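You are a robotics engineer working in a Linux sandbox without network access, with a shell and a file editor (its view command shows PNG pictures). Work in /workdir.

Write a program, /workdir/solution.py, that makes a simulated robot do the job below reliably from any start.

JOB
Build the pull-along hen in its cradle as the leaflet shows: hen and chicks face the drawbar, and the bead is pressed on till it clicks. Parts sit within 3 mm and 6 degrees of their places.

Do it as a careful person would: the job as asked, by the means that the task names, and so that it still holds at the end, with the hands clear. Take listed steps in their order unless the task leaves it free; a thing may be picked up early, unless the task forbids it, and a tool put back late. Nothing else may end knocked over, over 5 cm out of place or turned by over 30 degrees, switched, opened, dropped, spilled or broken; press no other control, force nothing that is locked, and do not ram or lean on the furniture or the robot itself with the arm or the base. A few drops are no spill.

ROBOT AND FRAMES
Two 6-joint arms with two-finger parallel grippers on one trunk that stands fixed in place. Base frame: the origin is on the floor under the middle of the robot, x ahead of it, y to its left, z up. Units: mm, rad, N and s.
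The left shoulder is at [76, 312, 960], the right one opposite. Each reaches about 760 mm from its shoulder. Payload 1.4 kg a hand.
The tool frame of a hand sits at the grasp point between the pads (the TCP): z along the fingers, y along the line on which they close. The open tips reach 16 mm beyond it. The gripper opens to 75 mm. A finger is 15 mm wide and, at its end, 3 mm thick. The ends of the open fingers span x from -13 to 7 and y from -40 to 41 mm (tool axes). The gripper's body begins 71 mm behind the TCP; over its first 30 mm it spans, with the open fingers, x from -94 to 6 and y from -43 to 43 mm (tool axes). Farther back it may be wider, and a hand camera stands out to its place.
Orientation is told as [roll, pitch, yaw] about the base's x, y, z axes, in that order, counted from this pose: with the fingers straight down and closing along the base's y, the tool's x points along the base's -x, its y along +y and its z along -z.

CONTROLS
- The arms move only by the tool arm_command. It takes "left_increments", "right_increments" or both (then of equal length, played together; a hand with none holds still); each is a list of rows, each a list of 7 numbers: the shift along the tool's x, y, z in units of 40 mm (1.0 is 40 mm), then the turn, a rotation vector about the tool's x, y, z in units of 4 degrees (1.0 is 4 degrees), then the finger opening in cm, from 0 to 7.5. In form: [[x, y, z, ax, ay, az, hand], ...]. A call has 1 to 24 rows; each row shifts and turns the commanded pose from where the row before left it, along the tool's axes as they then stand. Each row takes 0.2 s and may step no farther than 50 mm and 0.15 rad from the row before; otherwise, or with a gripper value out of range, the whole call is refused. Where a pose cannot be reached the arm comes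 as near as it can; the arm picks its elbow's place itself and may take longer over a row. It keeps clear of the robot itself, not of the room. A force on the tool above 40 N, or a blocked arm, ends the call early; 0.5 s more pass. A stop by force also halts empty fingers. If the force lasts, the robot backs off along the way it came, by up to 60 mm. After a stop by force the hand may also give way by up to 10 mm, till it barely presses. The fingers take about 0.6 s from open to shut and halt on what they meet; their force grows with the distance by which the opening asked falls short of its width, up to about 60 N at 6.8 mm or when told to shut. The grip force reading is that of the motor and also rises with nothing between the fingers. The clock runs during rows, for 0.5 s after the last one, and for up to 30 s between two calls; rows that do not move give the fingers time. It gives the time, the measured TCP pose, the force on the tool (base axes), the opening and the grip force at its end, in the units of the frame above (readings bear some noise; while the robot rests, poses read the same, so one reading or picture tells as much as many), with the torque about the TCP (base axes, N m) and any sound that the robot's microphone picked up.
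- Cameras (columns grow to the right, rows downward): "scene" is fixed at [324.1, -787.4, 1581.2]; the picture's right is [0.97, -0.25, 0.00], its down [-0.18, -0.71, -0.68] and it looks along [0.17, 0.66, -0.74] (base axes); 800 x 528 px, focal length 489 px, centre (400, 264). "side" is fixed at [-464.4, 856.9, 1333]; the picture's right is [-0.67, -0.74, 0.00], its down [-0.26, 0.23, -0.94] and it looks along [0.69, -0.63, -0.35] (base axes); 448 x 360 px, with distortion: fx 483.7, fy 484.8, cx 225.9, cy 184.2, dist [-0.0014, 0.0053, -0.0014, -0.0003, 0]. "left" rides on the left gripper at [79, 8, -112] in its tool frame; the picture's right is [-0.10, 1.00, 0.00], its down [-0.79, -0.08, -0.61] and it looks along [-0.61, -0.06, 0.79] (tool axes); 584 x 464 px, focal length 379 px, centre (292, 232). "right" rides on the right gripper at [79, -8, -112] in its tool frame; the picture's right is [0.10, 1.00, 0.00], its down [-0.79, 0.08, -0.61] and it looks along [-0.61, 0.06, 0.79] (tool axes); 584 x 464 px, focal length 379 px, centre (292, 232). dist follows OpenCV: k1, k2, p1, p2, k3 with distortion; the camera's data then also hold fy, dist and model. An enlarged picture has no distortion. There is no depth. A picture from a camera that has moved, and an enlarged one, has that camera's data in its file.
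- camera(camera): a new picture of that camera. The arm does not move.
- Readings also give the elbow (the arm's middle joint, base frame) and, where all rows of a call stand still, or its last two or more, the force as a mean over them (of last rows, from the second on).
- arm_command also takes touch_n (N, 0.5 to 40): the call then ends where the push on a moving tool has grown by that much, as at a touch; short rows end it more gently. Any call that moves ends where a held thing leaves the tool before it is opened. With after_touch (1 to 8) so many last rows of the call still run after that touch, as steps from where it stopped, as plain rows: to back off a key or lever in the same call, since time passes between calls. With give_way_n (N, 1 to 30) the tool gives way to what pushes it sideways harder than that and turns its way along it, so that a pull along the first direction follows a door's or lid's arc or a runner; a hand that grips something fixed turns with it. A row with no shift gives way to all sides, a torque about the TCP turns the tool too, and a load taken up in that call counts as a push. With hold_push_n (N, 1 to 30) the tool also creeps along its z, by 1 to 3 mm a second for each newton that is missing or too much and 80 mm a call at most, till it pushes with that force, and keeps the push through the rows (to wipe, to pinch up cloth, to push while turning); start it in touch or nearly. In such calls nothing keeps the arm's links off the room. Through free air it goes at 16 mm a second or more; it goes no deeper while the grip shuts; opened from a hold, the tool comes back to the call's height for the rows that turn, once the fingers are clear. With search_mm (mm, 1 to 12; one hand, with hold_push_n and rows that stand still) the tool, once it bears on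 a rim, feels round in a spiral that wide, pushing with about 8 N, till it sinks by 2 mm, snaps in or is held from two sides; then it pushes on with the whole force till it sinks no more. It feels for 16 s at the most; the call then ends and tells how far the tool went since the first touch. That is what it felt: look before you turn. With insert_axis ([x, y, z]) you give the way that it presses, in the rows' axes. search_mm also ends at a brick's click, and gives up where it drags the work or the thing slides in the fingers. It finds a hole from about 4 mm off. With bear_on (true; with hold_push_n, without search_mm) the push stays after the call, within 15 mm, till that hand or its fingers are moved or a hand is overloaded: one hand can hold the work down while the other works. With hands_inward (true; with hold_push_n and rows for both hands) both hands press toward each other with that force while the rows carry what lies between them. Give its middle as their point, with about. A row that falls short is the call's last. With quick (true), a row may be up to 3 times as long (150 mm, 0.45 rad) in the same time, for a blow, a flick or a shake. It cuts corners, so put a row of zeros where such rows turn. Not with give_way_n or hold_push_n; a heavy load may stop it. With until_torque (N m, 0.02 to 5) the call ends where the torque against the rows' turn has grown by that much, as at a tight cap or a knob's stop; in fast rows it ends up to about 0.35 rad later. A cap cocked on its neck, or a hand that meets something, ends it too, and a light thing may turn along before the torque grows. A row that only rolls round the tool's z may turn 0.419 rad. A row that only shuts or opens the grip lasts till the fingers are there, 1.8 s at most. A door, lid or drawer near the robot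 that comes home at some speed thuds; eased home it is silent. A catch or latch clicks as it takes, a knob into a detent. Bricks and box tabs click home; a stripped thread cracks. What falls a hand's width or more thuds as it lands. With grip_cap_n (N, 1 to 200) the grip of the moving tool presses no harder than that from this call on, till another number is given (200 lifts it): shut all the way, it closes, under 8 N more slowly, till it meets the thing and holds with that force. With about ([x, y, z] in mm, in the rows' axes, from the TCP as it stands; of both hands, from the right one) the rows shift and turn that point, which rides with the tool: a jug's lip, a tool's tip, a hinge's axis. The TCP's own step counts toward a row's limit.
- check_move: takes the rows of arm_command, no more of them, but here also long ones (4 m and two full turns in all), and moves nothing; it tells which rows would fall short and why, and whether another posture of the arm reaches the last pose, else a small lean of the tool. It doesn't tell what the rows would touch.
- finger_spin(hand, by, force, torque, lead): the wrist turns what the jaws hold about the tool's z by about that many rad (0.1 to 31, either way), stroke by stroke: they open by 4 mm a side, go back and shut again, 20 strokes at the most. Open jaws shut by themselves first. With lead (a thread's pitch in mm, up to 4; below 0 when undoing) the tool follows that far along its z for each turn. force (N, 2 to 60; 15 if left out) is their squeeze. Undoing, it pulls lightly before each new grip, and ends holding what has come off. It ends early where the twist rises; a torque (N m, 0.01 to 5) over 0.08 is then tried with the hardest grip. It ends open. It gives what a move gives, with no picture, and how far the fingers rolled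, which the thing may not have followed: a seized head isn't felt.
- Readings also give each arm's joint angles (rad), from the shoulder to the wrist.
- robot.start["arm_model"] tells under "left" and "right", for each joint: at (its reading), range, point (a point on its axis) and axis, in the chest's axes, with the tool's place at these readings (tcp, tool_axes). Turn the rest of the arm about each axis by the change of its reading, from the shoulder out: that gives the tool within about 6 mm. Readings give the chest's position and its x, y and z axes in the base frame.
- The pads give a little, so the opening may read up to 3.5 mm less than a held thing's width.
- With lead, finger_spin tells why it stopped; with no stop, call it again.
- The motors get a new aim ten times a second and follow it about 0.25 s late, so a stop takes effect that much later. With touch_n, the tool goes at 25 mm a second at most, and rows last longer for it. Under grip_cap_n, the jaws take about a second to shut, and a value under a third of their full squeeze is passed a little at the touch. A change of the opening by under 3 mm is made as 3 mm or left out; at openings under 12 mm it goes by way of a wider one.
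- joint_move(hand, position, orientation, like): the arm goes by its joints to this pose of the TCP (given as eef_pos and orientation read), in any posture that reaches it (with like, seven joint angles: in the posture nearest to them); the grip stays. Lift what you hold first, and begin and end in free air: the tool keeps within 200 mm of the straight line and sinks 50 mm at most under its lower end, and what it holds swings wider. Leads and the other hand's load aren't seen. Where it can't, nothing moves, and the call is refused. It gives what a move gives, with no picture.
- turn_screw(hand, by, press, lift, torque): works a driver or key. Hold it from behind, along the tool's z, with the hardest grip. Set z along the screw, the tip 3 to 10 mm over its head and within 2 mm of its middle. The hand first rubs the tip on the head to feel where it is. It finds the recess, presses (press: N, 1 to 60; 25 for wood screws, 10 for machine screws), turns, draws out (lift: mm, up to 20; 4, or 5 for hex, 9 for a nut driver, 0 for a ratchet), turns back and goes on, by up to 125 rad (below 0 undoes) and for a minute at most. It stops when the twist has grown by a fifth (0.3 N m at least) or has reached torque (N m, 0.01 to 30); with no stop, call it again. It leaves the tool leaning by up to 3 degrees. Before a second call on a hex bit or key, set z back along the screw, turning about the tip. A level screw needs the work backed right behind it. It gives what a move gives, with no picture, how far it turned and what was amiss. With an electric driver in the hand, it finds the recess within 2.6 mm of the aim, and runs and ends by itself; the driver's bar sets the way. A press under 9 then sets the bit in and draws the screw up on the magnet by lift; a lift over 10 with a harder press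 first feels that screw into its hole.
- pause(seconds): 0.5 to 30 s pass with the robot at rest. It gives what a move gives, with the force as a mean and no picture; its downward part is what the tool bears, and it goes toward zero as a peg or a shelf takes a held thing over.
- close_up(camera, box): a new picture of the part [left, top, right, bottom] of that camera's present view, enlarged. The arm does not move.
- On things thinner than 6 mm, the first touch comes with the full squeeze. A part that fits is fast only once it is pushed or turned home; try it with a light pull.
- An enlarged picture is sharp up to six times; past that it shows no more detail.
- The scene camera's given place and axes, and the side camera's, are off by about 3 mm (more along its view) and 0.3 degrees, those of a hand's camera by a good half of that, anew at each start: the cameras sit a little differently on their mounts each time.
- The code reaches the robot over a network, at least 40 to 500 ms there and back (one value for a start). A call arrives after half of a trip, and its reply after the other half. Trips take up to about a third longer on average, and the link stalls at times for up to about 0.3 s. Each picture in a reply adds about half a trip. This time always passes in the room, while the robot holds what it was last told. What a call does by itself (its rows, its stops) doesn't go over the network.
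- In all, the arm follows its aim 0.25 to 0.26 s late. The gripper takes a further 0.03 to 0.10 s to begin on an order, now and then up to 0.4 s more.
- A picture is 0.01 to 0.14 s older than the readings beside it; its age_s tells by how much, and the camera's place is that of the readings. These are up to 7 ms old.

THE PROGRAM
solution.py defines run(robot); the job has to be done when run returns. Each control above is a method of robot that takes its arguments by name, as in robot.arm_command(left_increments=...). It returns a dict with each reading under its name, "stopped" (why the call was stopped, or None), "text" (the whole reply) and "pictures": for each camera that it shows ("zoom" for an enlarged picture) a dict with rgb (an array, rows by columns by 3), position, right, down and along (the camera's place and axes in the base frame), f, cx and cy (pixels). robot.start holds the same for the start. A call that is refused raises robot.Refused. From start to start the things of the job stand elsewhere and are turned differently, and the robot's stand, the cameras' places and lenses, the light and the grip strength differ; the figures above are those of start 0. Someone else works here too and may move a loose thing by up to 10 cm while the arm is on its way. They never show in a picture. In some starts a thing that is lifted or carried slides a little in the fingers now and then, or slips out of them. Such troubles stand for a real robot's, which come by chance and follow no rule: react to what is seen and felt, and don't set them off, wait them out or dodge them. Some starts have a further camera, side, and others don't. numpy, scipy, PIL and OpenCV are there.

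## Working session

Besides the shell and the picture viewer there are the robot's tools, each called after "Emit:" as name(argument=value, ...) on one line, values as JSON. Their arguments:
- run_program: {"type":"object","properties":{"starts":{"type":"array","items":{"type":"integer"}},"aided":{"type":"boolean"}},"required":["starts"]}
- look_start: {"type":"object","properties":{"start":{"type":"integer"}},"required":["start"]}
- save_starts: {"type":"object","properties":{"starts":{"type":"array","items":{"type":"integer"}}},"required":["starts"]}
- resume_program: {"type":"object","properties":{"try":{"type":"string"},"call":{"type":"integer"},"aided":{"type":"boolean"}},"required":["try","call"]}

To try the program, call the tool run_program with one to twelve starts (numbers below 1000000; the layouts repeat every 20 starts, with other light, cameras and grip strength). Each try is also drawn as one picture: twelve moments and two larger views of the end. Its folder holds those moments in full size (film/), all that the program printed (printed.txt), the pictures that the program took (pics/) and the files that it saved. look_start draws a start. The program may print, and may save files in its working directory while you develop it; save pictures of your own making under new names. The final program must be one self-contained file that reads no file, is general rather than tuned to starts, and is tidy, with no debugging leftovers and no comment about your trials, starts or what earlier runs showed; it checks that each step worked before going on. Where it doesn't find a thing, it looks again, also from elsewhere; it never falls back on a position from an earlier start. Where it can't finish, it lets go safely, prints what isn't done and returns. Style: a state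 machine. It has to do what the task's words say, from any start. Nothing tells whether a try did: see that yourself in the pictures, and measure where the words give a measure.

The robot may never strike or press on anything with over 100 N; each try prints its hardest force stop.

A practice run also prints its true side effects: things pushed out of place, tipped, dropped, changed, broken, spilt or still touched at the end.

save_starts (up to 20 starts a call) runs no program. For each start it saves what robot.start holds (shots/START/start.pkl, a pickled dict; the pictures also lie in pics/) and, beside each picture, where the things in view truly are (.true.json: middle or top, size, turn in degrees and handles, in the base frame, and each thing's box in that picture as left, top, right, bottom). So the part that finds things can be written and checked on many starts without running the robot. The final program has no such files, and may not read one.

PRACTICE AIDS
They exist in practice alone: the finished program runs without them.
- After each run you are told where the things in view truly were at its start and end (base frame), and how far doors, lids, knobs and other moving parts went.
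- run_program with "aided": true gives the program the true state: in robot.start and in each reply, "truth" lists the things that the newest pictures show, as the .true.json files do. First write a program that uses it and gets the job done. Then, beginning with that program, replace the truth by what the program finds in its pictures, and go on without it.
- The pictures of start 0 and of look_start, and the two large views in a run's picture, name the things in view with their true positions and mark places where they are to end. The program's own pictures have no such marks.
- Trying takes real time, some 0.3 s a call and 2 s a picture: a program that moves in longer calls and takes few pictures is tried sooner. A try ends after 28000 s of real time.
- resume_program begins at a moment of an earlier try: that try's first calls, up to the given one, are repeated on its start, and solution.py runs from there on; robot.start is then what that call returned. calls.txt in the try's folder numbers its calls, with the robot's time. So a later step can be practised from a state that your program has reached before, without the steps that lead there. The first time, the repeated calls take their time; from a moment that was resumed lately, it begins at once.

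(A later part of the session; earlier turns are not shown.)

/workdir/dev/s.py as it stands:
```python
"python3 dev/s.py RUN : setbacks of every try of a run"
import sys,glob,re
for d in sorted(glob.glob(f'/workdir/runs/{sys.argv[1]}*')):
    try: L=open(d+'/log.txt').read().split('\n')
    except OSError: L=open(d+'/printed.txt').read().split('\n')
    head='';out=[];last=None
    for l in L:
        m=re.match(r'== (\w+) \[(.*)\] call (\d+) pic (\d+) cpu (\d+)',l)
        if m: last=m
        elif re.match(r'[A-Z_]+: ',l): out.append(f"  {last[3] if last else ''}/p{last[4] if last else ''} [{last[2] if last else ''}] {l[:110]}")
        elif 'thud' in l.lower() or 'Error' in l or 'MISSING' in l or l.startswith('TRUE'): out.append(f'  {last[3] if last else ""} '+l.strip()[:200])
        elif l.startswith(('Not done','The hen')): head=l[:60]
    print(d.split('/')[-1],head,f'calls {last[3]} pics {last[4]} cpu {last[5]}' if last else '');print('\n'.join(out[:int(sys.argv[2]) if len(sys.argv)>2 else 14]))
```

```bash
cd /workdir && cat src/l_search.py && cat src/h_cell.py && cat dev/t58.py
```

```text
# ---------------------------------------------------------------- searching

# For each hand: a point for its camera to aim at, from how far, and the hand's pitch and yaw.
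OVERVIEWS = [
    ("left", (450, 200, 780), 310, 0, -30), ("left", (580, 220, 780), 290, 10, 0),
    ("left", (550, -20, 800), 300, 15, -35), ("right", (540, -470, 790), 310, 10, 0),
    ("right", (540, -470, 790), 300, 20, 50), ("right", (550, -120, 800), 300, 15, 25),
]
QUARTERS = np.array([(430, -100, 760.0), (680, -100, 760), (490, 220, 760), (530, -450, 760)])
LIKELY, CERTAIN = 0.5, 0.8


class Missing(Setback):
    """A thing is not where it was."""

    def __init__(self, thing):
        super().__init__(f"the {thing.kind} is not where it was")
        self.thing = thing


def overviews(cell):
    """Takes the hands' cameras over the table, and gives their pictures."""
    for side, point, distance, pitch, yaw in OVERVIEWS:
        arm, mount = cell.arms[side], cell.cameras[side].local
        axes = turn(Z, yaw) @ turn(Y, -pitch) @ HAND_DOWN
        if len(cell.riding_on(arm)) == 1:
            travel(cell, arm, frame(point - axes @ place(mount, distance * Z), axes))
            yield cell.snap(side)


def take_bearings(cell, shot):
    """Learns where a hand's camera is from its fingers and from the things on the table."""
    known = [thing for thing in cell.things if thing.known and (thing.parent is None or thing is cell.chassis)]
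    known.sort(key=lambda thing: (thing.kind not in FIXTURES, apart(thing.pose, shot[0].pose)[0]))
    for node in [shot[0].parent] + known:
        cell.measure([shot], node)
    return shot


def idle_arms(cell, point):
    """The arms with empty hands, the nearer to a point first."""
    return sorted((arm for arm in cell.arms.values() if len(cell.riding_on(arm)) == 1),
                  key=lambda arm: np.linalg.norm(arm.chain.foot - point))


def views_around(cell, point):
    """Wide pictures of the table around a point."""
    across = [X, Y]
    for arm in idle_arms(cell, point):
        if post_observer(cell, arm, point, [], across, (300, 420)):
            across.append(cell.cameras[arm.side].pose[:3, 3] - point)
            yield take_bearings(cell, cell.snap(arm.side))
        else:
            park(cell, arm)
    yield cell.snap("scene", point, 230)


def glimpse_of(cell, shot, part):
    camera, view = shot
    view.pose = camera.pose
    return Glimpse(view, [body for owner, body in zip(*cell.bodies(camera)) if owner is not part], part.shape)


def study(cell, part, hunches=()):
    """Looks from several sides at where a part seems to be, and gives the way it most likely lies there."""
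    spot, obstacles = place(part.pose, part.shape.middle), cell.obstacles(cell.riding_on(part))

    def possible(pose):
        points = place(pose, part.shape.cloud)
        height = points[:, 2].min() - TABLE
        return part.holder or height > -5 and min(height, obstacles.fine.query(points)[0].min()) < 7

    across = [cell.cameras[part.holder.side].pose[:3, 3] - spot] if part.holder else [X, Y]
    for arm in idle_arms(cell, spot):
        nearest = 170 + 1.5 * part.shape.radius
        if post_observer(cell, arm, spot, [part], across, (nearest, nearest + 170)):
            across.append(cell.cameras[arm.side].pose[:3, 3] - spot)
            cell.look([arm.side], [arm, *(thing for thing in cell.things if thing.kind in FIXTURES[1:] and thing.known)])
    names = [name for name in (*cell.arms, "scene") if cell.cameras[name].covers(spot)]
    glimpses = [glimpse_of(cell, cell.snap(name, spot, 1.3 * part.shape.radius + 30), part) for name in names]
    return best_finding(part.kind, glimpses, spot, possible, hunches) if len(glimpses) > 1 else None


def search_for(cell, thing, near, seat):
    """Looks for a thing, first near a point and also in a seat, until it is found or every view has been tried."""
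    poll, best = Poll(thing.shape, cell.obstacles()), None
    for point in [near] * (near is not None) + sorted(QUARTERS, key=lambda at: np.linalg.norm(at - thing.pose[:3, 3])):
        for shot in views_around(cell, point):
            if seat:
                thing.found = True
                seat.receive(thing, IN_SLOT)
                if cell.measure([shot], thing):
                    return True
                thing.unseat()
                thing.found = False
            if not thing.fallen and find(cell, shot, thing):
                return True
            poll.add(glimpse_of(cell, shot, thing))
        for spot in poll.likeliest(2 * (thing.kind in PINCHES), point):
            thing.put(None, frame(spot - thing.shape.middle), STILL)
            thing.found = True
            try:
                finding = study(cell, thing)
            finally:
                thing.found = False
            if finding and finding.sureness > (best.sureness if best else LIKELY):
                best = finding
            if best and best.sureness > CERTAIN:
                break
        if best and best.sureness > CERTAIN:
            break
    if best:
        thing.put(None, best.pose, SHIFTED)
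    thing.found = best is not None
    return thing.found


# ---------------------------------------------------------------- the cell

TABLE, WINDOW = 740.0, 65.0
TABLE_GREY = np.array([165.0, 161.0, 156.0])
FEWEST_EDGES, SURE, PLAIN = 15, 0.55, 0.72
PICTURE_FLOOR = spread(0.12, 0.05)
STILL, SHIFTED = spread(0.3, 0.2), spread(3, 6)
FIXTURES = ("cradle", "chassis", "tray1", "tray2")


def on_table(mm, degrees):
    """The spread of something that can only slide and turn on its base."""
    return spread([mm, mm, 0.03 * min(mm, 10)], [0.02, 0.02, degrees])


PINCH_POINT = frame([0, 0, 8])
SLID = spread([4, 0.6, 4], [3, 10, 3])


class Thing(Node):
    """A part or a fixture, with its shape. A held part's doubts are given along the hand's axes."""

    def __init__(self, belief, kind, parent, base, sigma):
        super().__init__(belief, parent, base, sigma)
        self.kind, self.shape = kind, SHAPES[kind]
        self.found, self.handled, self.fallen, self.play = True, False, False, sigma
        self.seat = self.origin = None

    @property
    def holder(self):
        return self.parent if isinstance(self.parent, Arm) else None

    @property
    def known(self):
        return all(thing.found for thing in lineage(self))

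    @property
    def wander(self):
        """How far it may go when something disturbs it."""
        if self.holder:
            return SLID
        if self.kind == "chassis":
            return spread(1.5, [0.5, 5, 0.4])
        return SHIFTED if self.parent or self.kind not in FIXTURES else on_table(12, 4)

    def _doubt(self, sigma):
        axes = twists(inv(self.base) @ PINCH_POINT) if self.holder else np.eye(6)
        return axes * sigma ** 2 @ axes.T

    def put(self, parent, base, sigma):
        self.parent, self.base, self.play = parent, base, sigma
        self.belief.fade(self.index, 0, self._doubt(sigma))

    def loosen(self, sigma):
        if not isinstance(self.parent, Thing):
            self.base, self.belief.x[self.index] = self.local, 0
        self.belief.fade(self.index, 1, self._doubt(sigma))

    def jostle(self):
        """It may have moved within the play that it has on its host, and so may they on theirs."""
        for thing in lineage(self)[1:]:
            self.belief.fade(thing.index, 0.7, 0.7 * thing.play)

    def unseat(self):
        if self.seat:
            self.seat.part, self.seat, self.origin = None, None, self.seat


class Camera(Node):
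    def __init__(self, belief, name, picture, arm=None):
        if arm is None:
            super().__init__(belief, None, camera_pose(picture), spread([3, 3, 6], 0.4))
        else:
            super().__init__(belief, arm, inv(arm.read) @ camera_pose(picture), spread(2, 0.3))
        self.name, self.balance = name, None
        self.lens = View(picture)
        self.view(picture)

    def covers(self, point):
        seen = place(inv(self.pose), point)
        return seen[2] > 40 and self.lens.inside(self.lens.pixels(seen), 10)

    def view(self, picture):
        if self.balance is None:
            self.balance = white_balance(View(picture, self.pose))
        return View(picture, self.pose, (1, 1, 1) if self.balance is None else self.balance)


def white_balance(view):
    """Gains that make the table grey, or None if too little of it is seen."""
    spots = np.array([(x, y, TABLE) for x in range(350, 760, 10) for y in range(-600, 450, 10)])
    pixels = view.project(spots)
    pixels = pixels[view.inside(pixels)]
    if len(pixels) < 200:
        return None
    colours = view.sample(pixels[:, None])[:, 0]
    colours = colours[(np.linalg.norm(hues(colours)[:, :2], axis=1) < 0.28)
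                      & (colours.mean(1) > 0.6 * np.percentile(colours.mean(1), 80))]
    if len(colours) < 100:
        return None
    grey = np.median(colours, 0)
    return TABLE_GREY / grey


class Cell:
    """The robot, the things on the table, and what is known of them."""

    def __init__(self, robot):
        self.robot, self.belief = robot, Belief()
        self.arms = {side: Arm(robot, self.belief, side) for side in ("left", "right")}
        self.arms["left"].other, self.arms["right"].other = self.arms["right"], self.arms["left"]
        self.cameras = {name: Camera(self.belief, name, picture, self.arms.get(name))
                        for name, picture in robot.start["pictures"].items()}
        self.things, self.chassis, self.depth = [], None, LEAFLET_FRONT

    def add(self, kind, parent, base, sigma):
        self.things.append(Thing(self.belief, kind, parent, base, sigma))
        return self.things[-1]

    def riding_on(self, node):
        """A thing and all that it carries."""
        return [node] + [t for child in self.things if child.parent is node for t in self.riding_on(child)]

    def obstacles(self, without=(), extra=()):
        return Obstacles([(t.shape, t.pose) for t in self.things if t.known and t not in without] + [*extra], self.depth)

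    def bodies(self, camera=None):
        """Everything that a camera can see, by its owner."""
        owned = [(thing, thing.shape, thing.pose) for thing in self.things if thing.known]
        for arm in self.arms.values():
            owned += [(arm, shape, pose) for shape, pose in arm_bodies(arm)
                      if shape is not SHAPES["lens"] or camera is None or camera.parent is not arm]
        return [owner for owner, _, _ in owned], [(shape, pose) for _, shape, pose in owned]

    def snap(self, name, target=None, window=WINDOW):
        """A new picture; enlarged to so many mm around a point, if one is given."""
        camera = self.cameras[name]
        if target is None:
            return camera, camera.view(self.robot.camera(camera=name)["pictures"][name])
        lens, point = camera.lens, place(inv(camera.pose), target)
        size = np.array([lens.width, lens.height])
        half = size / 2 * np.clip(2 * window * lens.f / max(point[2], 1) / lens.height, 1 / 6, 1)
        middle = np.clip(lens.pixels(point), half, size - half)
        box = [int(round(v)) for v in (*(middle - half), *(middle + half))]
        return camera, camera.view(self.robot.close_up(camera=name, box=box)["pictures"]["zoom"])

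    def fit(self, shot, node, slack=STILL, blind=False):
        """Looks for a node, with what it carries, near where it should be; if blind, within slack only."""
        camera, view = shot
        view.pose = camera.pose
        owners, bodies = self.bodies(camera)
        group = self.riding_on(node) if isinstance(node, Thing) else [node]
        movers, leaders = ([i for i, owner in enumerate(owners) if owner in some] for some in (group, [node]))
        doubt = np.diag(slack ** 2) + (0 if blind else 1.5 * doubt_between(node, camera, node.pose))
        return Fit(view, bodies, movers, node.pose, doubt, None if blind else leaders)

    def learn(self, shot, node):
        """The farther a fit departs from what is known, the more of its edges must bear it out."""
        fit = self.fit(shot, node)
        if min(fit.support, fit.detail + 0.25) < np.interp(apart(fit.start, fit.pose)[0], (2, 4.5), (0, 0.75)):
            fit.sureness = min(fit.sureness, SURE)
        if fit.expected >= FEWEST_EDGES and fit.sureness > SURE:
            self.belief.learn(relative_rows(node, shot[0], fit.start), fit.information, fit.pull, PICTURE_FLOOR)
        return fit

    def measure(self, shots, node):
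        """Fits a node in pictures of the same moment, and learns from them.

        It counts as having moved only if that fits them clearly better.
        Tells whether it was found, or None if the pictures leave that open.
        """
        belief, base = self.belief, getattr(node, "base", None)
        before, outcomes = (belief.x, belief.P), []
        for first in [None, *range(len(shots))]:
            belief.x, belief.P, node.base = before[0].copy(), before[1].copy(), base
            if first is not None:
                node.loosen(node.wander)
            fits = [self.learn(shot, node) for shot in shots[first:] + shots[:first or 0]]
            fits = [fit for fit in fits if fit.expected >= FEWEST_EDGES]
            merit = np.mean([min(fit.support, fit.sureness) for fit in fits] or [0])
            best = max([fit.sureness for fit in fits] or [PLAIN])
            found = None if SURE < best <= PLAIN else bool(best > PLAIN)
            outcomes.append((merit - 0.17 * (first is not None), found, belief.x, belief.P, node.base))
            if first is None and (merit > PLAIN or not fits or not isinstance(node, Thing)):
                break
        if max(outcome[0] for outcome in outcomes) < 0.5:
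            outcomes = outcomes[:1]
        _, found, belief.x, belief.P, node.base = max(outcomes, key=lambda outcome: outcome[0])
        return found

    def recalibrate(self):
        """Opens what has been learnt of the arms and the cameras to doubt, and learns it anew from wide views."""
        for node in (*self.arms.values(), *self.cameras.values()):
            self.belief.fade(node.index, 1, 0.4 * self.belief.first_doubt[node.index])
        for name, camera in self.cameras.items():
            if camera.parent:
                self.look([name], [camera.parent, self.chassis])
            else:
                self.look([name], [self.chassis], self.chassis.pose[:3, 3], 200)

    def look(self, names, nodes, *zoom):
        shots = [self.snap(name, *zoom) for name in names if not zoom or self.cameras[name].covers(zoom[0])]
        return [self.measure(shots, node) for node in nodes]


def lineage(thing):
    """A thing and those it rides on, from the bottom up."""
    return (lineage(thing.parent) if isinstance(thing.parent, Thing) else []) + [thing]


def stack(thing):
    """The same without the cradle, which stays where it is."""
    return [member for member in lineage(thing) if member.kind != "cradle"]
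from lib import *
res=[]
for d in sorted(glob.glob('/workdir/runs/060*'))[int(sys.argv[1])::2]:
    run=d.split('/')[-1];L=pickle.load(open(d+'/calls.pkl','rb'));S=shots(run)
    for i,(n,kw,r,tag,npic) in enumerate(L[:-3]):
        if n=='arm_command' and kw.get('grip_cap_n')==45 and tag.startswith('grasp') and L[i+3][0]=='camera':
            s=S[L[i+3][4]];B=[(SHAPES[b],T) for o,b,T in s['bodies'] if b];N=[b for o,b,T in s['bodies'] if b];tcp=np.array(r[s['cam']+'_eef_pos'])
            name='tray1' if 'wheel' in tag or 'pin' in tag else 'tray2' if not('bar' in tag or 'bead' in tag) else None
            if not name or abs(tcp[1]+100)<150: continue
            k=N.index(name);T=B[k][1];lo,hi=SHAPES[name].points.min(0),SHAPES[name].points.max(0)
            on=[j for j,(sh,P) in enumerate(B) if N[j] in PINCHES and np.all(place(inv(T),P[:3,3])[:2]>lo[:2]) and np.all(place(inv(T),P[:3,3])[:2]<hi[:2])]
            me=min(on,key=lambda j:np.linalg.norm(place(B[j][1],B[j][0].cloud)-tcp,axis=1).min());on.remove(me);at=place(inv(T),B[me][1][:3,3])
            v=view_of(s);a,b=(Fit(v,B,[k]+on,T,np.diag(sl**2+STILL**2),[k]) for sl in(on_table(3,1.5),spread([4,4,12],4)))
            rise=(place(b.pose,at)-place(T,at))[2];res.append((b.support-a.support,run[-3:],s['n'],tag,a.expected,round(a.support,2),round(b.support,2),round(rise,1),round(apart(a.start,a.pose)[0],1)))
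print(len(res))
for r in sorted(res,key=lambda r:-r[0])[:5]+sorted(res,key=lambda r:-r[-2])[:4]+sorted(res,key=lambda r:r[5])[:4]: print(*r[1:])
```

```bash
cd /workdir && cat src/i_find.py src/f_belief.py && grep -n "def way_out" -A12 src/*.py
```

```text
# ---------------------------------------------------------------- finding things

RASTER, UNSEEN = 3.0, 0.25
WHOLE_TABLE = np.array([[320.0, -640.0], [780.0, 460.0]])


def stencil(cell, thing, rest):
    """Points on a thing at rest, with what it carries, and on the ground around it.

    Gives the points, their paints, and weights that reward the paint on the thing only.
    """
    points, paints = [], []
    for member in cell.riding_on(thing):
        specks, faces = member.shape.specks
        pose, paint = rest @ inv(thing.pose) @ member.pose, member.shape.paints[faces]
        shown = (member.shape.normals[faces] @ pose[2, :3] > -0.3) & (paint == np.bincount(paint).argmax())
        if member.seat:
            shown &= specks[:, 2] > member.shape.points[:, 2].min() + member.seat.depth
        if member.kind != "cradle":
            points.append(place(pose, specks[shown]))
            paints.append(paint[shown])
    points, paints = np.concatenate(points), np.concatenate(paints)
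    kinds, random = np.unique(paints), np.random.default_rng(0)
    chosen = np.concatenate([random.choice(np.nonzero(paints == kind)[0], max(14, 70 // len(kinds))) for kind in kinds])
    ways = circle(0, 0, 1, 24)
    rim = points[(points[:, :2] @ ways.T).argmax(0), :2] + 7 * ways
    return (np.vstack([points[chosen], np.c_[rim, np.full(len(rim), points[:, 2].min())]]),
            np.r_[paints[chosen], np.full(len(rim), np.bincount(paints).argmax())],
            np.r_[np.full(len(chosen), 1 / len(chosen)), np.full(len(rim), -0.5 / len(rim))])


class Chart:
    """A picture's colours, laid out on level planes; what known things hide counts for little."""

    def __init__(self, cell, shot, margin):
        camera, self.view = shot
        self.view.pose = camera.pose
        owners, bodies = cell.bodies(camera)
        drawing = Drawing(self.view, bodies)
        flat = [i for i, owner in enumerate(owners) if isinstance(owner, Thing) and owner.kind in FIXTURES]
        self.hidden = ~np.isin(drawing.owners, [-1, *flat])[drawing.face]
        self.taken = drawing.paints[drawing.face]
        self.hues = hues(cv2.blur(self.view.rgb, (2, 2)))
        self.margin = int(margin / RASTER) + 1
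        self.corner, self.size = WHOLE_TABLE[0], np.ceil((WHOLE_TABLE[1] - WHOLE_TABLE[0]) / RASTER).astype(int)
        self.maps, self.layers = {}, {}

    def layer(self, paint, level):
        if paint not in self.maps:
            like = np.minimum(2.2 * likeness(self.hues, paint), 1) * (self.taken != paint)
            self.maps[paint] = np.where(self.hidden, UNSEEN, like).astype(np.float32)
        if (paint, level) not in self.layers:
            view, origin = self.view, [*(self.corner - self.margin * RASTER), level * RASTER]
            lens = np.array([[view.f, 0, view.centre[0]], [0, view.f, view.centre[1]], [0, 0, 1]])
            plane = inv(view.pose)[:3] @ np.column_stack([[0, RASTER, 0, 0], [RASTER, 0, 0, 0], [*origin, 1]])
            self.layers[paint, level] = cv2.warpPerspective(
                self.maps[paint], lens @ plane, tuple(self.size[::-1] + 2 * self.margin),
                flags=cv2.INTER_LINEAR | cv2.WARP_INVERSE_MAP, borderValue=UNSEEN)
        return self.layers[paint, level]

    def scores(self, points, paints, weights):
        """How well a stencil matches at each place of the region."""
        total = np.zeros(self.size, np.float32)
        for (i, j, level), paint, weight in zip(np.round(points / RASTER).astype(int), paints, weights):
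            i, j = i + self.margin, j + self.margin
            cv2.scaleAdd(self.layer(paint, level)[i:i + self.size[0], j:j + self.size[1]], weight, total, total)
        return total


def guesses(cell, shot, thing, count=4):
    """The likeliest few poses of a thing that stands on the table, turned and shifted."""
    rest = frame((CHASSIS_TOP if thing.kind == "cradle" else TABLE) * Z)
    points, paints, weights = stencil(cell, thing, rest)
    reach = np.linalg.norm(points[:, :2], axis=1).max()
    chart, peaks = Chart(cell, shot, reach), []
    for yaw in np.linspace(0, 360, int(np.clip(reach / 2, 18, 72)), endpoint=False):
        scores = chart.scores(points @ turn(Z, yaw).T, paints, weights)
        for _ in range(2):
            i, j = np.unravel_index(scores.argmax(), scores.shape)
            peaks.append((scores[i, j], frame([*(chart.corner + RASTER * np.array([i, j])), 0], turn(Z, yaw)) @ rest))
            scores[max(i - 12, 0):i + 13, max(j - 12, 0):j + 13] = 0
    chosen = []
    for score, pose in sorted(peaks, key=lambda peak: -peak[0]):
        if score < max(0.4, 0.75 * max(peak[0] for peak in peaks)) or len(chosen) == count:
            break
        gaps = [apart(other @ nearest_likeness(thing.kind, inv(other) @ pose), pose) for other in chosen]
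        if all(mm > 20 or degrees > 35 for mm, degrees in gaps):
            chosen.append(pose)
    return chosen


def find(cell, shot, thing):
    """Looks all over one picture for a thing that stands on the table, and checks each guess in an enlarged one."""

    def fit_at(pose, close_up):
        thing.found = True
        thing.put(None, pose, np.zeros(6))
        fit = cell.fit(close_up, thing, spread(4, [2, 2, 5]), blind=True)
        thing.found = False
        return fit

    def merit(fit):
        return (fit.count >= 2 * FEWEST_EDGES and min(fit.support, fit.sureness) > 0.68) * (fit.support + 2 * fit.detail)

    middle = thing.shape.middle
    for guess in guesses(cell, shot, thing):
        close_up = cell.snap(shot[0].name, place(guess, middle), thing.shape.radius + 30)
        fit = fit_at(guess, close_up)
        if fit.support > 0.3:
            at = np.r_[place(fit.pose, middle)[:2], place(guess, middle)[2]]
            fit = max((fit_at(frame(at, turn(Z, yaw_of(fit.pose) + more)) @ frame(-middle), close_up) for more in (0, 180)),
                      key=merit)
        if merit(fit):
            thing.found = True
            thing.put(None, fit.start, on_table(40, 20))
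            cell.belief.learn(relative_rows(thing, shot[0], fit.start), fit.information, fit.pull, PICTURE_FLOOR)
            break
    return thing.found


# ---------------------------------------------------------------- estimating

class Belief:
    """One Kalman filter over the errors of the arms, the cameras and the things."""

    def __init__(self):
        self.x, self.P, self.first_doubt = np.zeros(0), np.zeros((0, 0)), np.zeros(0)

    def add(self, sigma):
        self.x, self.first_doubt = np.r_[self.x, np.zeros(len(sigma))], np.r_[self.first_doubt, sigma]
        self.P = block_diag(self.P, np.diag(sigma ** 2))
        return np.arange(len(self.x) - len(sigma), len(self.x))

    def fade(self, index, keep, sigma):
        """Keeps a share of what is known of some errors, and adds new doubt: sigmas or a covariance."""
        keep = np.ones(len(index)) * keep
        self.x[index] *= keep
        self.P[index] *= keep[:, None]
        self.P[:, index] *= keep
        self.P[np.ix_(index, index)] += np.diag(sigma ** 2) if sigma.ndim == 1 else sigma

    def learn(self, rows, information, pull, floor):
        """Takes in a measurement of rows @ x that is never better than floor."""
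        damping = np.linalg.inv(np.eye(len(rows)) + information * floor ** 2)
        information, pull = damping @ information, damping @ pull
        across = self.P @ rows.T
        gain = across @ np.linalg.inv(np.eye(len(rows)) + information @ rows @ across)
        self.x += gain @ pull
        self.P -= gain @ information @ across.T
        self.P = (self.P + self.P.T) / 2


class Node:
    """A frame that rides on another, or on the floor, at a roughly known place."""

    def __init__(self, belief, parent, base, sigma):
        self.belief, self.parent, self.base = belief, parent, base
        self.index = belief.add(sigma)

    @property
    def local(self):
        return nudged(self.base, self.belief.x[self.index])

    @property
    def pose(self):
        return self.local if self.parent is None else self.parent.pose @ self.local

    def rows(self):
        """How the frame's twist follows the errors."""
        rows = np.zeros((6, len(self.belief.x))) if self.parent is None else self.parent.rows()
        rows[:, self.index] += twists(self.pose)
        return rows


def relative_rows(node, other, at):
    """How a frame on one node moves against another node with the errors, along its own axes."""
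    return twists(inv(at)) @ (node.rows() - (0 if other is None else other.rows()))


def doubt_between(node, other, at):
    rows = relative_rows(node, other, at)
    return rows @ node.belief.P @ rows.T
src/j_route.py:73:def way_out(seat, pose):
src/j_route.py-74-    return 20 * Z if seat is None else seat.way_from(pose)
src/j_route.py-75-
src/j_route.py-76-
src/j_route.py-77-def leaflet(chassis, hen):
src/j_route.py-78-    """The seats in the leaflet's order."""
src/j_route.py-79-    corners = [(f"{end} {name}", side, y) for end, y in zip(("rear", "front"), AXLES[::-1])
src/j_route.py-80-               for name, side in (("right", 1), ("left", -1))]
src/j_route.py-81-    return [
src/j_route.py-82-        *(Seat(name + " wheel", "wheel", chassis, (41.3 * side, y, AXLE_HEIGHT), side * X, 43.6)
src/j_route.py-83-          for name, side, y in corners),
src/j_route.py-84-        *(Seat(name + " linchpin", "pin", chassis, (PIN_HOLE * side, y, -23.7), Z, 21, -side)
src/j_route.py-85-          for name, side, y in corners),
```

```bash
cd /workdir && sed -n 1,135p src/j_route.py && cat src/g_arm.py
```

```text
# ---------------------------------------------------------------- the kit

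PERCHES = {"wheel": 12.0, "pin": 15.0, "wing": 8.0}
SHORTS = {"pin": (0, 4, 6, 8), "wing": (0, 3, 6, 8)}


class Seat:
    """A place for a part on its host. The part leaves it along out, after depth mm.

    Where working at it would roll the chassis, hold tells on which side to press the chassis down.
    """

    def __init__(self, name, kind, host, at, out, depth, hold=0):
        self.name, self.kind, self.host, self.local = name, kind, host, frame(at)
        self.local_out, self.depth, self.hold = out, depth, hold
        self.shorts = SHORTS.get(kind, (0,))
        self.whole, self.part, self.done = self, None, False

    @cached_property
    def perch(self):
        """The outer end of the seat, where a part can wait for a better grip or the other hand."""
        short = PERCHES[self.kind]
        perch = Seat(self.name, self.kind, self.host, self.local[:3, 3] + short * self.local_out,
                     self.local_out, self.depth - short, self.hold)
        perch.shorts, perch.whole = (0,), self
        return perch

    @property
    def pose(self):
        return self.host.pose @ self.local

    @property
    def middle(self):
        return place(self.pose, SHAPES[self.kind].middle)

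    @property
    def out(self):
        return self.host.pose[:3, :3] @ self.local_out

    def receive(self, part, play, short=0.0):
        part.put(self.host, shifted(self.local, short * self.local_out), play)
        part.seat, self.part = self, part

    def way_from(self, poses):
        """The shift that takes a part from some pose in this seat to just outside it."""
        short = (poses[..., :3, 3] - self.pose[:3, 3]) @ self.out
        return np.multiply.outer(np.maximum(self.depth - short, 0) + HOVER, self.out)

    def variants(self, leaning):
        """Poses in which a part may be let go here, and their costs."""
        leans = [(np.eye(3), 0.0)]
        if leaning:
            leans += [(turn(side * axis, 2.5), 2.5) for axis in np.eye(3) for side in (1, -1)]
        found = [(shifted(self.pose @ frame(R=lean), self.out * short) @ likeness, 2 * np.sqrt(short) + cost)
                 for short in self.shorts for lean, cost in leans for likeness in likenesses(self.kind)]
        return map(np.array, zip(*found))

    def entered(self, pose):
        short, aside, _ = self.misfit(pose)
        return short < self.depth - 2.2 and aside < 2.5

    def misfit(self, pose):
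        """How far a part at some pose is short of this seat and beside it (mm), and turned (degrees)."""
        relative = inv(self.pose) @ pose
        step = offset(np.eye(4), relative @ inv(nearest_likeness(self.kind, relative)))
        turned = np.cross(step[3:], self.local_out) if self.kind in ROUND else step[3:]
        return (step[:3] @ self.local_out, np.linalg.norm(np.cross(step[:3], self.local_out)),
                np.linalg.norm(turned) / DEGREE)


def way_out(seat, pose):
    return 20 * Z if seat is None else seat.way_from(pose)


def leaflet(chassis, hen):
    """The seats in the leaflet's order."""
    corners = [(f"{end} {name}", side, y) for end, y in zip(("rear", "front"), AXLES[::-1])
               for name, side in (("right", 1), ("left", -1))]
    return [
        *(Seat(name + " wheel", "wheel", chassis, (41.3 * side, y, AXLE_HEIGHT), side * X, 43.6)
          for name, side, y in corners),
        *(Seat(name + " linchpin", "pin", chassis, (PIN_HOLE * side, y, -23.7), Z, 21, -side)
          for name, side, y in corners),
        Seat("drawbar", "bar", chassis, (0, POST, 0), Z, 20),
        Seat("bead", "bead", chassis, (0, POST, 10.1), Z, 10),
        Seat("hen", "hen", chassis, (0, HEN_SLOT, 0), Z, 16),
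        *(Seat(name + " wing", "wing", hen, (15.6 * side, np.mean(PEGS), PEG_HEIGHT), side * X, 14.3, side)
          for name, side in (("right", 1), ("left", -1))),
        *(Seat(kind + " feather", kind, hen, (0, *FEATHER_SOCKETS[kind]), Z, 14.3) for kind in ("blue", "orange", "teal")),
        Seat("comb", "comb", hen, (0, *COMB_SOCKET), Z, 11),
        *(Seat(name + " chick", "chick", chassis, (0, y, 0), Z, 15.6)
          for name, y in zip(("first", "second", "third"), CHICK_SLOTS)),
    ]


# For each tray: the kind of each part, its place, and how deep it stands in the tray.
TRAY_LAYOUT = {
    "tray1": [("wheel", (x, y, 32.5), 12.5) for x in (0, 70) for y in (0, -94)]
             + [("pin", (-75, y, 6), 11) for y in (25, -23, -71, -119)],
    "tray2": [("hen", (0.8, -6.3, 21.9), 16), ("teal", (-74.1, 77.5, 21.9), 14),
              ("orange", (-74.1, 9.5, 21.9), 14), ("blue", (-74.2, -57.8, 21.9), 14),
              ("comb", (-149.1, 69.2, 21.9), 11)]
             + [("wing", (-149.3, y, 24.4), 16) for y in (4.8, -71.2)]
             + [("chick", (-219.3, y, 21.9), 15.6) for y in (65, -3, -71.1)],
}
CHASSIS_TOP, IN_SLOT = 796.7, spread(0.5, 1.5)


def unpack(cell):
    """Enters the kit's things in the cell, not yet found, and gives the leaflet's seats."""
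    cradle = cell.add("cradle", None, frame(CHASSIS_TOP * Z), STILL)
    cell.chassis = cell.add("chassis", cradle, frame(), spread([0.7, 0.7, 0.05], [0.02, 0.02, 0.15]))
    for name, layout in TRAY_LAYOUT.items():
        tray = cell.add(name, None, frame(TABLE * Z), STILL)
        for kind, at, depth in layout:
            Seat("tray", kind, tray, at, Z, depth).receive(cell.add(kind, tray, frame(), IN_SLOT), IN_SLOT)
    for kind in ("bar", "bead"):
        cell.add(kind, None, frame(TABLE * Z), STILL)
    for thing in cell.things:
        thing.found = thing.handled = thing.parent is not None
    return leaflet(cell.chassis, next(thing for thing in cell.things if thing.kind == "hen"))


# ---------------------------------------------------------------- choosing routes

RELAY_COST, HANDOVER_COST, UNHELD_COST, FAIR_COST = 6.0, 5.0, 6.0, 13.0


@lru_cache(None)
def hand_as_obstacle(gap):
    return Obstacles(hand_bodies(np.eye(4), gap))




# ---------------------------------------------------------------- moving

ARM_FOOT = np.array([60.0, 300.0, 0.0])
MID_POSTURE = np.array([0.3, 0.7, 1.2, 0.9, 1.57, 0.0])
PARKED = np.array([-0.6, 0.08, 1.68, 1.38, 1.58, -0.6])
JOINT_ZERO_SIGMA = np.array([1.0, 1.0, 1.0, 2.5, 2.5, 3.0]) * DEGREE
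JOINT_WANDER = np.array([0.04, 0.03, 0.03, 0.05, 0.07, 0.06]) * DEGREE
JOINT_SAG = np.array([0.0, 1.05, 0.5, -0.5, 0.0, 0.0]) * DEGREE
JOINT_PLAY = 0.125 * DEGREE
JOINT_FRICTION = np.array([0.05, 0.27, 0.18, 0.34, 0.27, 0.25]) * DEGREE
JOINT_STIFFNESS = np.array([420e3, 420e3, 420e3, 14e3, 11.5e3, 10e3])
LINK_GIVE, FLEX_DOUBT = np.array([0.05, 0.05, 0.03, 0.3, 0.5, 0.5]) * DEGREE / 1000, spread(0.1, 0.07)
FOOT_TILT, WRIST_SAG = -1.75 * DEGREE, 0.85 * DEGREE
ROW_UNITS = np.array([40, 40, 40, 4 * DEGREE, 4 * DEGREE, 4 * DEGREE])
WIDE_OPEN, BLOCKED = 75.0, 10.0


class Setback(Exception):
    """A step did not go as planned."""


class Impasse(Setback):
    """A step cannot be done as planned, however often it is tried."""


class Arm:
    """One arm. Its poses are where the tool truly is: the readings, less the errors learnt so far."""

    def __init__(self, robot, belief, side):
        self.robot, self.belief, self.side = robot, belief, side
        foot = robot.start["chest position"] + ARM_FOOT * [1, 1 if side == "left" else -1, 1]
        self.chain = Chain(side, np.round(foot))
        self.index = belief.add(np.r_[JOINT_WANDER, JOINT_ZERO_SIGMA, np.full(12, 0.35 * DEGREE),
                                      spread(4, 0.3), spread(1.5, 0.25), spread(1.5, 0.25)])
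        self.flex = belief.add(np.zeros(6))
        self.q, self.play, self.other = None, 0.0, None
        self.pressing, self.escape, self.mishaps = False, None, []
        self.heard, self.idle_force = "", 6.0
        self.note(robot.start)
        self.opening, self.aim = min(self.gap, WIDE_OPEN), self.read

    def note(self, reply):
        axes = Rotation.from_euler("xyz", reply[self.side + "_orientation"]).as_matrix() @ HAND_DOWN
        self.read = frame(reply[self.side + "_eef_pos"], axes)
        self.gap, self.force = reply[self.side + "_finger_gap"], np.linalg.norm(reply[self.side + "_ft_force"])
        q = self.chain.solve(self.read)[0]
        if self.q is not None:
            self.play = np.clip(self.play + q[0] - self.q[0], -JOINT_PLAY, JOINT_PLAY)
            keep = np.exp(-np.abs(q - self.q).max() / 0.15)
            self.belief.fade(self.index[:6], keep, JOINT_WANDER * np.sqrt(1 - keep ** 2))
        self.q = q

    def _model(self, q, play):
        """The true tool frame as seen from the read one, and its twist for each error."""
        x = self.belief.x[self.index]
        _, axes, read = self.chain.joints(q)
        waves = np.array([np.ones(6), np.ones(6), np.sin(q) - np.sin(MID_POSTURE),
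                          np.cos(q) - np.cos(MID_POSTURE)])
        bent = q + JOINT_SAG + (x[:24].reshape(4, 6) * waves).sum(0)
        bent[0] -= play
        bent[4] += WRIST_SAG * (read[1, 2] * -axes[4, 0] + read[0, 2] * axes[4, 1])
        points, axes, T = self.chain.joints(bent)
        screws = np.c_[np.cross(points, axes), axes].T
        mounts = [frame(points[0])] + [frame(points[k], tool_axes(points[k] - points[k - 1], axes[1]))
                                       for k in (2, 4)]
        columns = np.hstack([screws * wave for wave in waves] + [twists(M) for M in mounts])
        twist = columns[:, 24:] @ x[24:] + columns[:, 28] * FOOT_TILT
        true = frame(T[:3, 3] + twist[:3] + np.cross(twist[3:], T[:3, 3]), rot(twist[3:]) @ T[:3, :3])
        return inv(read) @ true, columns

    @property
    def pose(self):
        return nudged(self.read @ self._model(self.q, self.play)[0], self.belief.x[self.flex])

    def rows(self):
        rows = np.zeros((6, len(self.belief.x)))
        rows[:, self.index], rows[:, self.flex] = self._model(self.q, self.play)[1], twists(self.pose)
        return rows

    def pose_at(self, q):
        return self.chain.tool(q) @ self._model(q, 0.0)[0]

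    def reading_for(self, T, play=0.0, rounds=3):
        read = T
        for _ in range(rounds):
            read = T @ inv(self._model(self.chain.solve(read)[0], play)[0])
        return read

    def solve(self, T):
        """Joint readings for a true pose, and the room left to the arm's limits."""
        return self.chain.solve(self.reading_for(T, rounds=2))

    def reach(self, tools):
        """The same, more roughly, for many poses at once."""
        x = self.belief.x[self.index]
        foot = frame(self.chain.foot)
        lean = nudged(foot, x[24:30] + [0, 0, 0, 0, FOOT_TILT, 0]) @ inv(foot)
        return self.chain.solve(inv(lean) @ tools, x[6:12] + JOINT_SAG)

    def _send(self, steps, **options):
        rows = [[*(step / ROW_UNITS), self.opening / 10] for step in steps]
        reply = self.robot.arm_command(**{self.side + "_increments": rows}, **options)
        self.note(reply)
        self.other.note(reply)
        self.heard += reply["text"]
        if reply["stopped"] or "would meet" in reply["text"]:
            self.aim, self.pressing = self.read, False
            self._bend(np.zeros(6), 2.0)
            raise Setback(f"the {self.side} arm was stopped: {reply['stopped'] or 'too near the robot'}")

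    def _bend(self, torque, doubt):
        """The links bend under the joints' torque, which the readings do not show."""
        self.belief.fade(self.flex, 0, FLEX_DOUBT * doubt)
        self.belief.x[self.flex] = offset(self.chain.tool(self.q), self.chain.tool(self.q - torque * LINK_GIVE))

    def drive(self, readings, pace=30.0, pressing=False):
        """Moves through poses given as readings, by at most pace mm a row, and comes to rest.

        Each joint is led by its friction. The next move makes up for a share of what this one
        misses, unless the tool is pressing.
        """
        postures = self.chain.solve(np.array(readings))[0]
        leads = np.diff(postures, axis=0, prepend=[self.q]).clip(-JOINT_FRICTION, JOINT_FRICTION)
        here, steps = self.aim, []
        for goal in map(self.chain.tool, postures + leads):
            distance, angle = apart(here, goal)
            count = int(max(1, np.ceil(max(distance / pace, angle / min(8.0, pace / 4 + 0.5)))))
            way = [between(here, goal, k / count) for k in range(count + 1)]
            steps += [offset(a, b) for a, b in zip(way, way[1:])]
            here = goal
        share = 0.0 if pressing else np.interp(apart(self.aim, here)[0], (10, 100), (0.35, 0.7))
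        steps += [np.zeros(6)]
        for first in range(0, len(steps), 24):
            self._send(steps[first:first + 24])
        self.aim = nudged(here, share * offset(self.chain.tool(postures[-1]), self.read))
        self.pressing = pressing
        self._bend(np.zeros(6), 3.0 * pressing)

    def go(self, *poses, **how):
        """Moves in straight lines, taking up the play of the first joint."""
        headings = np.diff([self.q[0] - self.play] + [self.solve(T)[0][0] for T in poses])
        plays = np.clip(2 * headings, -JOINT_PLAY, JOINT_PLAY)
        self.drive([self.reading_for(T, play) for T, play in zip(poses, plays)], **how)

    def miss(self, T, point=(0, 0, 0)):
        """How far a point on the tool is from where it would be at T."""
        return place(self.pose, point) - place(T, point)

    def settle(self, T, within, point=(0, 0, 0), axes=None):
        """Goes to a pose until it lands near enough along some axes, asking less each time."""
        axes = T[:3, :3] if axes is None else axes
        for slack in np.linspace(1, 3.5, 10):
            if self.force > self.idle_force + BLOCKED:
                self.pressing = True
                raise Setback(f"the {self.side} hand has met something")
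            if np.linalg.norm(self.miss(T, point) @ axes / within) < slack and apart(self.pose, T)[1] < 1.2 * slack:
                return
            self.go(T, pace=5)
        raise Setback(f"the {self.side} hand does not get to its place")

    def press(self, T, force, point=(0, 0, 0), pace=6.0):
        """Aims beyond a pose by as much as the joints give when a point on the tool exerts a force."""
        q = self.chain.solve(self.reading_for(T, self.play))[0]
        points, axes, read = self.chain.joints(q)
        torque = np.cross(axes, place(read, point) - points) @ force
        self.drive([self.chain.tool(q + torque / JOINT_STIFFNESS + torque * LINK_GIVE)], pace=pace, pressing=True)
        self._bend(torque, 3.0 + np.linalg.norm(force))

    def relax(self):
        """Stops pressing."""
        if self.pressing:
            self.drive([self.reading_for(self.pose, self.play)])

    def get_clear(self):
        """Stops pressing and leaves close quarters by the way noted on entering them."""
        self.relax()
        escape, self.escape = self.escape, None
        if escape is not None:
            self.go(shifted(self.pose, escape), pace=6)

    def spread_to(self, opening):
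        self.opening = float(np.clip(opening, 0, WIDE_OPEN))
        self._send([np.zeros(6)], grip_cap_n=200)

    def shut(self, force):
        self.opening = 0.0
        self._send([np.zeros(6)], grip_cap_n=force)
        self._send([np.zeros(6)] * 2)
```

```bash
cd /workdir && cat dev/full.py dev/base.py dev/mk.py dev/res; python3 dev/s.py 060 | cut -c1-260
```

```text
DEV['stop']=9
run=devrun(lambda robot:Job(robot).run())
def loud(f,self):
    try: return f(self)
    except (ArithmeticError,LookupError,ValueError):
        import traceback;traceback.print_exc(file=sys.stdout);raise
def traced(name):
    f=getattr(Job,name)
    def g(self):
        t=time.process_time();DEV['tag']=self.cell.robot.tag=name+' '+(self.seat.name if self.seat else '')
        if name=='choose' and DEV.get('ck',1) and hasattr(self.cell.robot,'log'): checkpoint(self,next((s.name for s in self.seats if not s.done),'end'))
        print(f'== {name} [{self.seat.name if self.seat else ""}] call {DEV.get("base",0)+len(self.cell.robot.log)-1} pic {DEV["n"]} cpu {t:.0f}');r=loud(f,self)
        if name in('choose','route') and r in(State.REACH,State.APPROACH):
            m=self.move;print('   ->',self.seat.name,m.arm.side,f'cost {m.cost:.1f}',('put '+m.seat.name+('' if m.seat is m.seat.whole else ' PERCH')+' '+str(six(offset(np.eye(4),m.pose)))) if m.grip is None else f'grip w {m.width:.1f} dir {(self.part.pose@m.grip)[:3,2]}'+(' MEET' if m.meeting is not None else ''))
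        if name=='grasp': print('   in hand',six(offset(self.move.grip,inv(self.part.local))),'gap',round(self.move.arm.gap,1),'width',round(self.move.width,1))
        if name=='survey': print('   found',[(t.kind,t.pose[:3,3].round(1).tolist(),round(yaw_of(t.pose),1)) if t.found else t.kind+' MISSING' for t in self.cell.things if t.parent is None])
        if DEV.get('until') and name=='choose' and self.seat and self.seat.name==DEV['until']: return State.DONE
        if DEV.get('stop') and name=='recover' and sum(self.setbacks.values())>=DEV['stop']: return State.DONE
        return r
    setattr(Job,name,g)
for s in State:
    if hasattr(Job,s.name.lower()): traced(s.name.lower())
def err6(seat,pose):
    rel=inv(seat.pose)@pose;return six(offset(np.eye(4),rel@inv(nearest_likeness(seat.kind,rel))))
def chassis6(cell): return six(cell.belief.x[cell.chassis.index])
_watch=Fitting.watch
def watch(self):
    try: _watch(self)
    finally: print('   watch',err6(self.seat,self.part.pose),'hold',six(offset(self.planned_hold,self.part.local)),'ch',chassis6(self.cell)[[0,1,4]])
Fitting.watch=watch
_adv=Fitting.advance
def adv(self,step,force):
    r=_adv(self,step,force);a=self.arm;print(f'   advance F {force} ->',err6(self.seat,self.part.pose),'read',np.array(a.robot.log[-1][2][a.side+'_ft_force']));return r
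Fitting.advance=adv
_judge=Job.judge
def judge(self,seat,sides):
    r=_judge(self,seat,sides);print('   judge',seat.name,*sides,r and r.name,err6(seat,seat.part.pose));return r
Job.judge=judge
_settle=Arm.settle
def settle(self,*a,**k):
    n=len(self.robot.log);_settle(self,*a,**k);print(f'    # settle {self.side} {len(self.robot.log)-n} calls miss',self.miss(a[0],*a[2:3]))
Arm.settle=settle
_vp=viewpoint
def viewpoint(*a):
    r=_vp(*a);print(f'    # viewpoint {a[1].side} {r[1]:.2f}');return r
_press=Arm.press
def press(self,T,force,point=(0,0,0),**k):
    _press(self,T,force,point,**k)
    if self.gap<3: print('   bear',self.side,round(np.linalg.norm(force),1),'miss',self.miss(T,point),'z',round(place(self.pose,point)[2],1),'dir',T[:3,2])
Arm.press=press
_study=study
def study(cell,part,*a):
    t=time.process_time();spot=place(part.pose,part.shape.middle);DEV['finds']=[];r=_study(cell,part,*a)
    far=lambda a,b:apart(a.pose@nearest_likeness(part.kind,inv(a.pose)@b.pose),b.pose)[1]>20
    print('TRUE STUDY',part.kind,'held' if part.holder else '',spot.round(),'pic',DEV['n'],r and f"-> {r.pivot[:3,3].round()} up {r.pose[2,:3]} sure {r.sureness:.2f} rival {max([f.merit/r.merit for f in DEV['finds'] if far(r,f)] or [0]):.2f}"+(f" moved {six(offset(part.pose,r.pose@inv(nearest_likeness(part.kind,inv(part.pose)@r.pose))))}" if part.holder else ''),f'cpu {time.process_time()-t:.0f}')
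    if DEV['finds']:
        G=DEV['glimpses'];F=r or max(DEV['finds'],key=lambda f:f.merit);tiles=[]
        for g in G:
            v=g.view;c=F.pivot[:3,3];p=v.project(c);k=75/(v.f/place(inv(v.pose),c)[2]*(1.15*g.shape.radius+6));M=np.array([[k,0,75-k*p[0]],[0,k,75-k*p[1]]])
            im=cv2.warpAffine(cv2.GaussianBlur((255*(np.clip(v.rgb,0,255)/255)**.8).astype(np.uint8),(0,0),.4/abs(k)),M,(150,150));B=g.bodies+[(g.shape,F.pose)]
            for q in Drawing(v,B,[len(B)-1],g.backdrop).edges(len(B)-1,4/abs(k),3000)['pixel']: cv2.circle(im,tuple(np.round((M@np.r_[q,1])*16).astype(int)),3,(255,0,255),-1,cv2.LINE_AA,4)
            tiles.append(im)
        im=np.hstack((tiles+[tiles[0]*0]*3)[:3]);cv2.putText(im,f"{DEV['n']} {r.sureness if r else -9:.2f}",(2,12),0,.45,(255,255,0));cv2.imwrite(f'study_{DEV["n"]:04d}.png',im[...,::-1])
    return r
_Fi=Finding.__init__
def Fi(self,glimpses,pivot):
    _Fi(self,glimpses,pivot);DEV['finds'].append(self);DEV['glimpses']=glimpses
Finding.__init__=Fi
"python3 dev/mk.py exp.py : builds a dev solution.py; --final builds the clean one"
import sys,pickle,os,glob
os.chdir('/workdir')
R=lambda f:open(f).read()
def clean(): return ''.join(map(R,sorted(glob.glob('/workdir/src/[a-z]_*.py'))))
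def text(extra=()):
    return clean()+''.join(R('/workdir/'+f) for f in['dev/rec.py','dev/devhooks.py',*extra])+'\nTRAYS='+repr(pickle.load(open('/workdir/dev/trays.pkl','rb')))+'\n'
if __name__=='__main__':
    t=clean() if sys.argv[1:]==['--final'] else text(sys.argv[1:]);compile(t,'solution.py','exec');open('solution.py','w').write(t)
#!/bin/sh
# dev/res RUN CALL [extra python] : builds a solution.py that resumes from a checkpoint
cd /workdir; cat > dev/_res.py <<EOF
DEV['stop']=1
def body(robot):
    job=restore(robot,'$1',$2);job.setbacks.clear()
    $3
    job.run(State.CHOOSE)
run=devrun(body)
EOF
dev/b _res
060_start100 The hen is built. calls 1166 pics 409 cpu 357

060_start101 Not done: rear right wheel, rear left wheel, front right whe calls 58 pics 32 cpu 28
  0 found ['cradle MISSING', ('tray1', [576.3, 274.3, 740.0], np.float64(3.3)), 'tray2 MISSING', ('bar', [586.2, 179.0, 740.0], np.float64(18.2)), ('bead', [531.6, -303.5, 740.0], np.float64(-98.1))]
  18/p12 [rear right wheel] SEARCH: the cradle is nowhere to be seen
  37/p22 [rear right wheel] SEARCH: the cradle is nowhere to be seen
060_start102 The hen is built. calls 1135 pics 386 cpu 371
  250/p93 [front left wheel] CHECK: the front left wheel does not sit well
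060_start103 The hen is built. calls 1128 pics 395 cpu 367
  456/p151 [front right linchpin] CHECK: the front right linchpin does not sit well
060_start104 The hen is built. calls 1256 pics 423 cpu 389

060_start105 The hen is built. calls 1082 pics 385 cpu 346

060_start106 The hen is built. calls 1165 pics 396 cpu 394

060_start107 Not done: orange feather, teal feather, comb, first chick, s calls 1050 pics 386 cpu 607
  514/p157 [bead] PUSH: the bead is not where it was
  636/p202 [right wing] ENTER: the left arm was stopped: stopped in row 2 (right hand): the force on the tool passed its limit at 45 N
  833/p261 [orange feather] APPROACH: the right arm was stopped: stopped in row 13 (right hand): the held thing left the tool; the command
  835 TRUE STUDY orange  [ 694. -312.  775.] pic 269 None cpu 5
  835 TRUE STUDY orange  [ 718. -340.  767.] pic 273 -> [ 698. -313.  781.] up [ 0.    0.58 -0.81] sure -0.02 rival 0.78 cpu 7
  835 TRUE STUDY orange  [ 738. -368.  751.] pic 279 -> [ 706. -328.  763.] up [-0.72 -0.5  -0.49] sure -0.54 rival 2.21 cpu 4
  835 TRUE STUDY orange  [ 674. -280.  775.] pic 284 -> [ 698. -311.  783.] up [ 0.31  0.21 -0.93] sure -0.20 rival -4.87 cpu 39
  835 TRUE STUDY orange  [ 638. -244.  811.] pic 291 None cpu 3
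  835 TRUE STUDY orange  [ 714. -308.  743.] pic 295 -> [ 700. -319.  782.] up [-0.2   0.27 -0.94] sure 0.37 rival 1.56 cpu 6
  835 TRUE STUDY orange  [ 598. -340.  763.] pic 303 -> [ 613. -353.  749.] up [-0.87  0.5   0.01] sure -0.88 rival 1.53 cpu 4
  835 TRUE STUDY orange  [ 694. -312.  775.] pic 308 None cpu 3
  835/p261 [orange feather] SEARCH: the orange is nowhere to be seen
  920 TRUE STUDY orange  [ 698. -308.  775.] pic 319 -> [ 713. -320.  750.] up [ 0.95  0.22 -0.21] sure 0.00 rival 1.23 cpu 4
  920 TRUE STUDY orange  [ 722. -336.  767.] pic 323 None cpu 3
060_start108 The hen is built. calls 1139 pics 404 cpu 364
  136/p49 [rear left wheel] CHECK: the rear left wheel does not sit well
060_start109 The hen is built. calls 1162 pics 397 cpu 364

060_start110 The hen is built. calls 1053 pics 367 cpu 338
  182/p64 [front left wheel] GRASP: the left arm was stopped: stopped in row 5 (left hand): the held thing left the tool; the commanded pos
  190/p65 [front left wheel] APPROACH: the wheel is not where it was
  194 TRUE STUDY wheel  [642. 152. 783.] pic 75 -> [640. 159. 773.] up [0.   0.92 0.38] sure 1.35 rival -0.12 cpu 10
  833/p262 [teal feather] GRASP: the teal is not where it was
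  842/p265 [teal feather] GRASP: the teal is not where it was
  853 TRUE STUDY teal held [ 590. -398.  805.] pic 271 -> [ 590. -398.  808.] up [-0.01  0.    1.  ] sure 0.77 rival 0.49 moved [-0.47 -0.22  0.59 -0.02 -0.09  0.06] cpu 9
060_start111 The hen is built. calls 1072 pics 375 cpu 333
```

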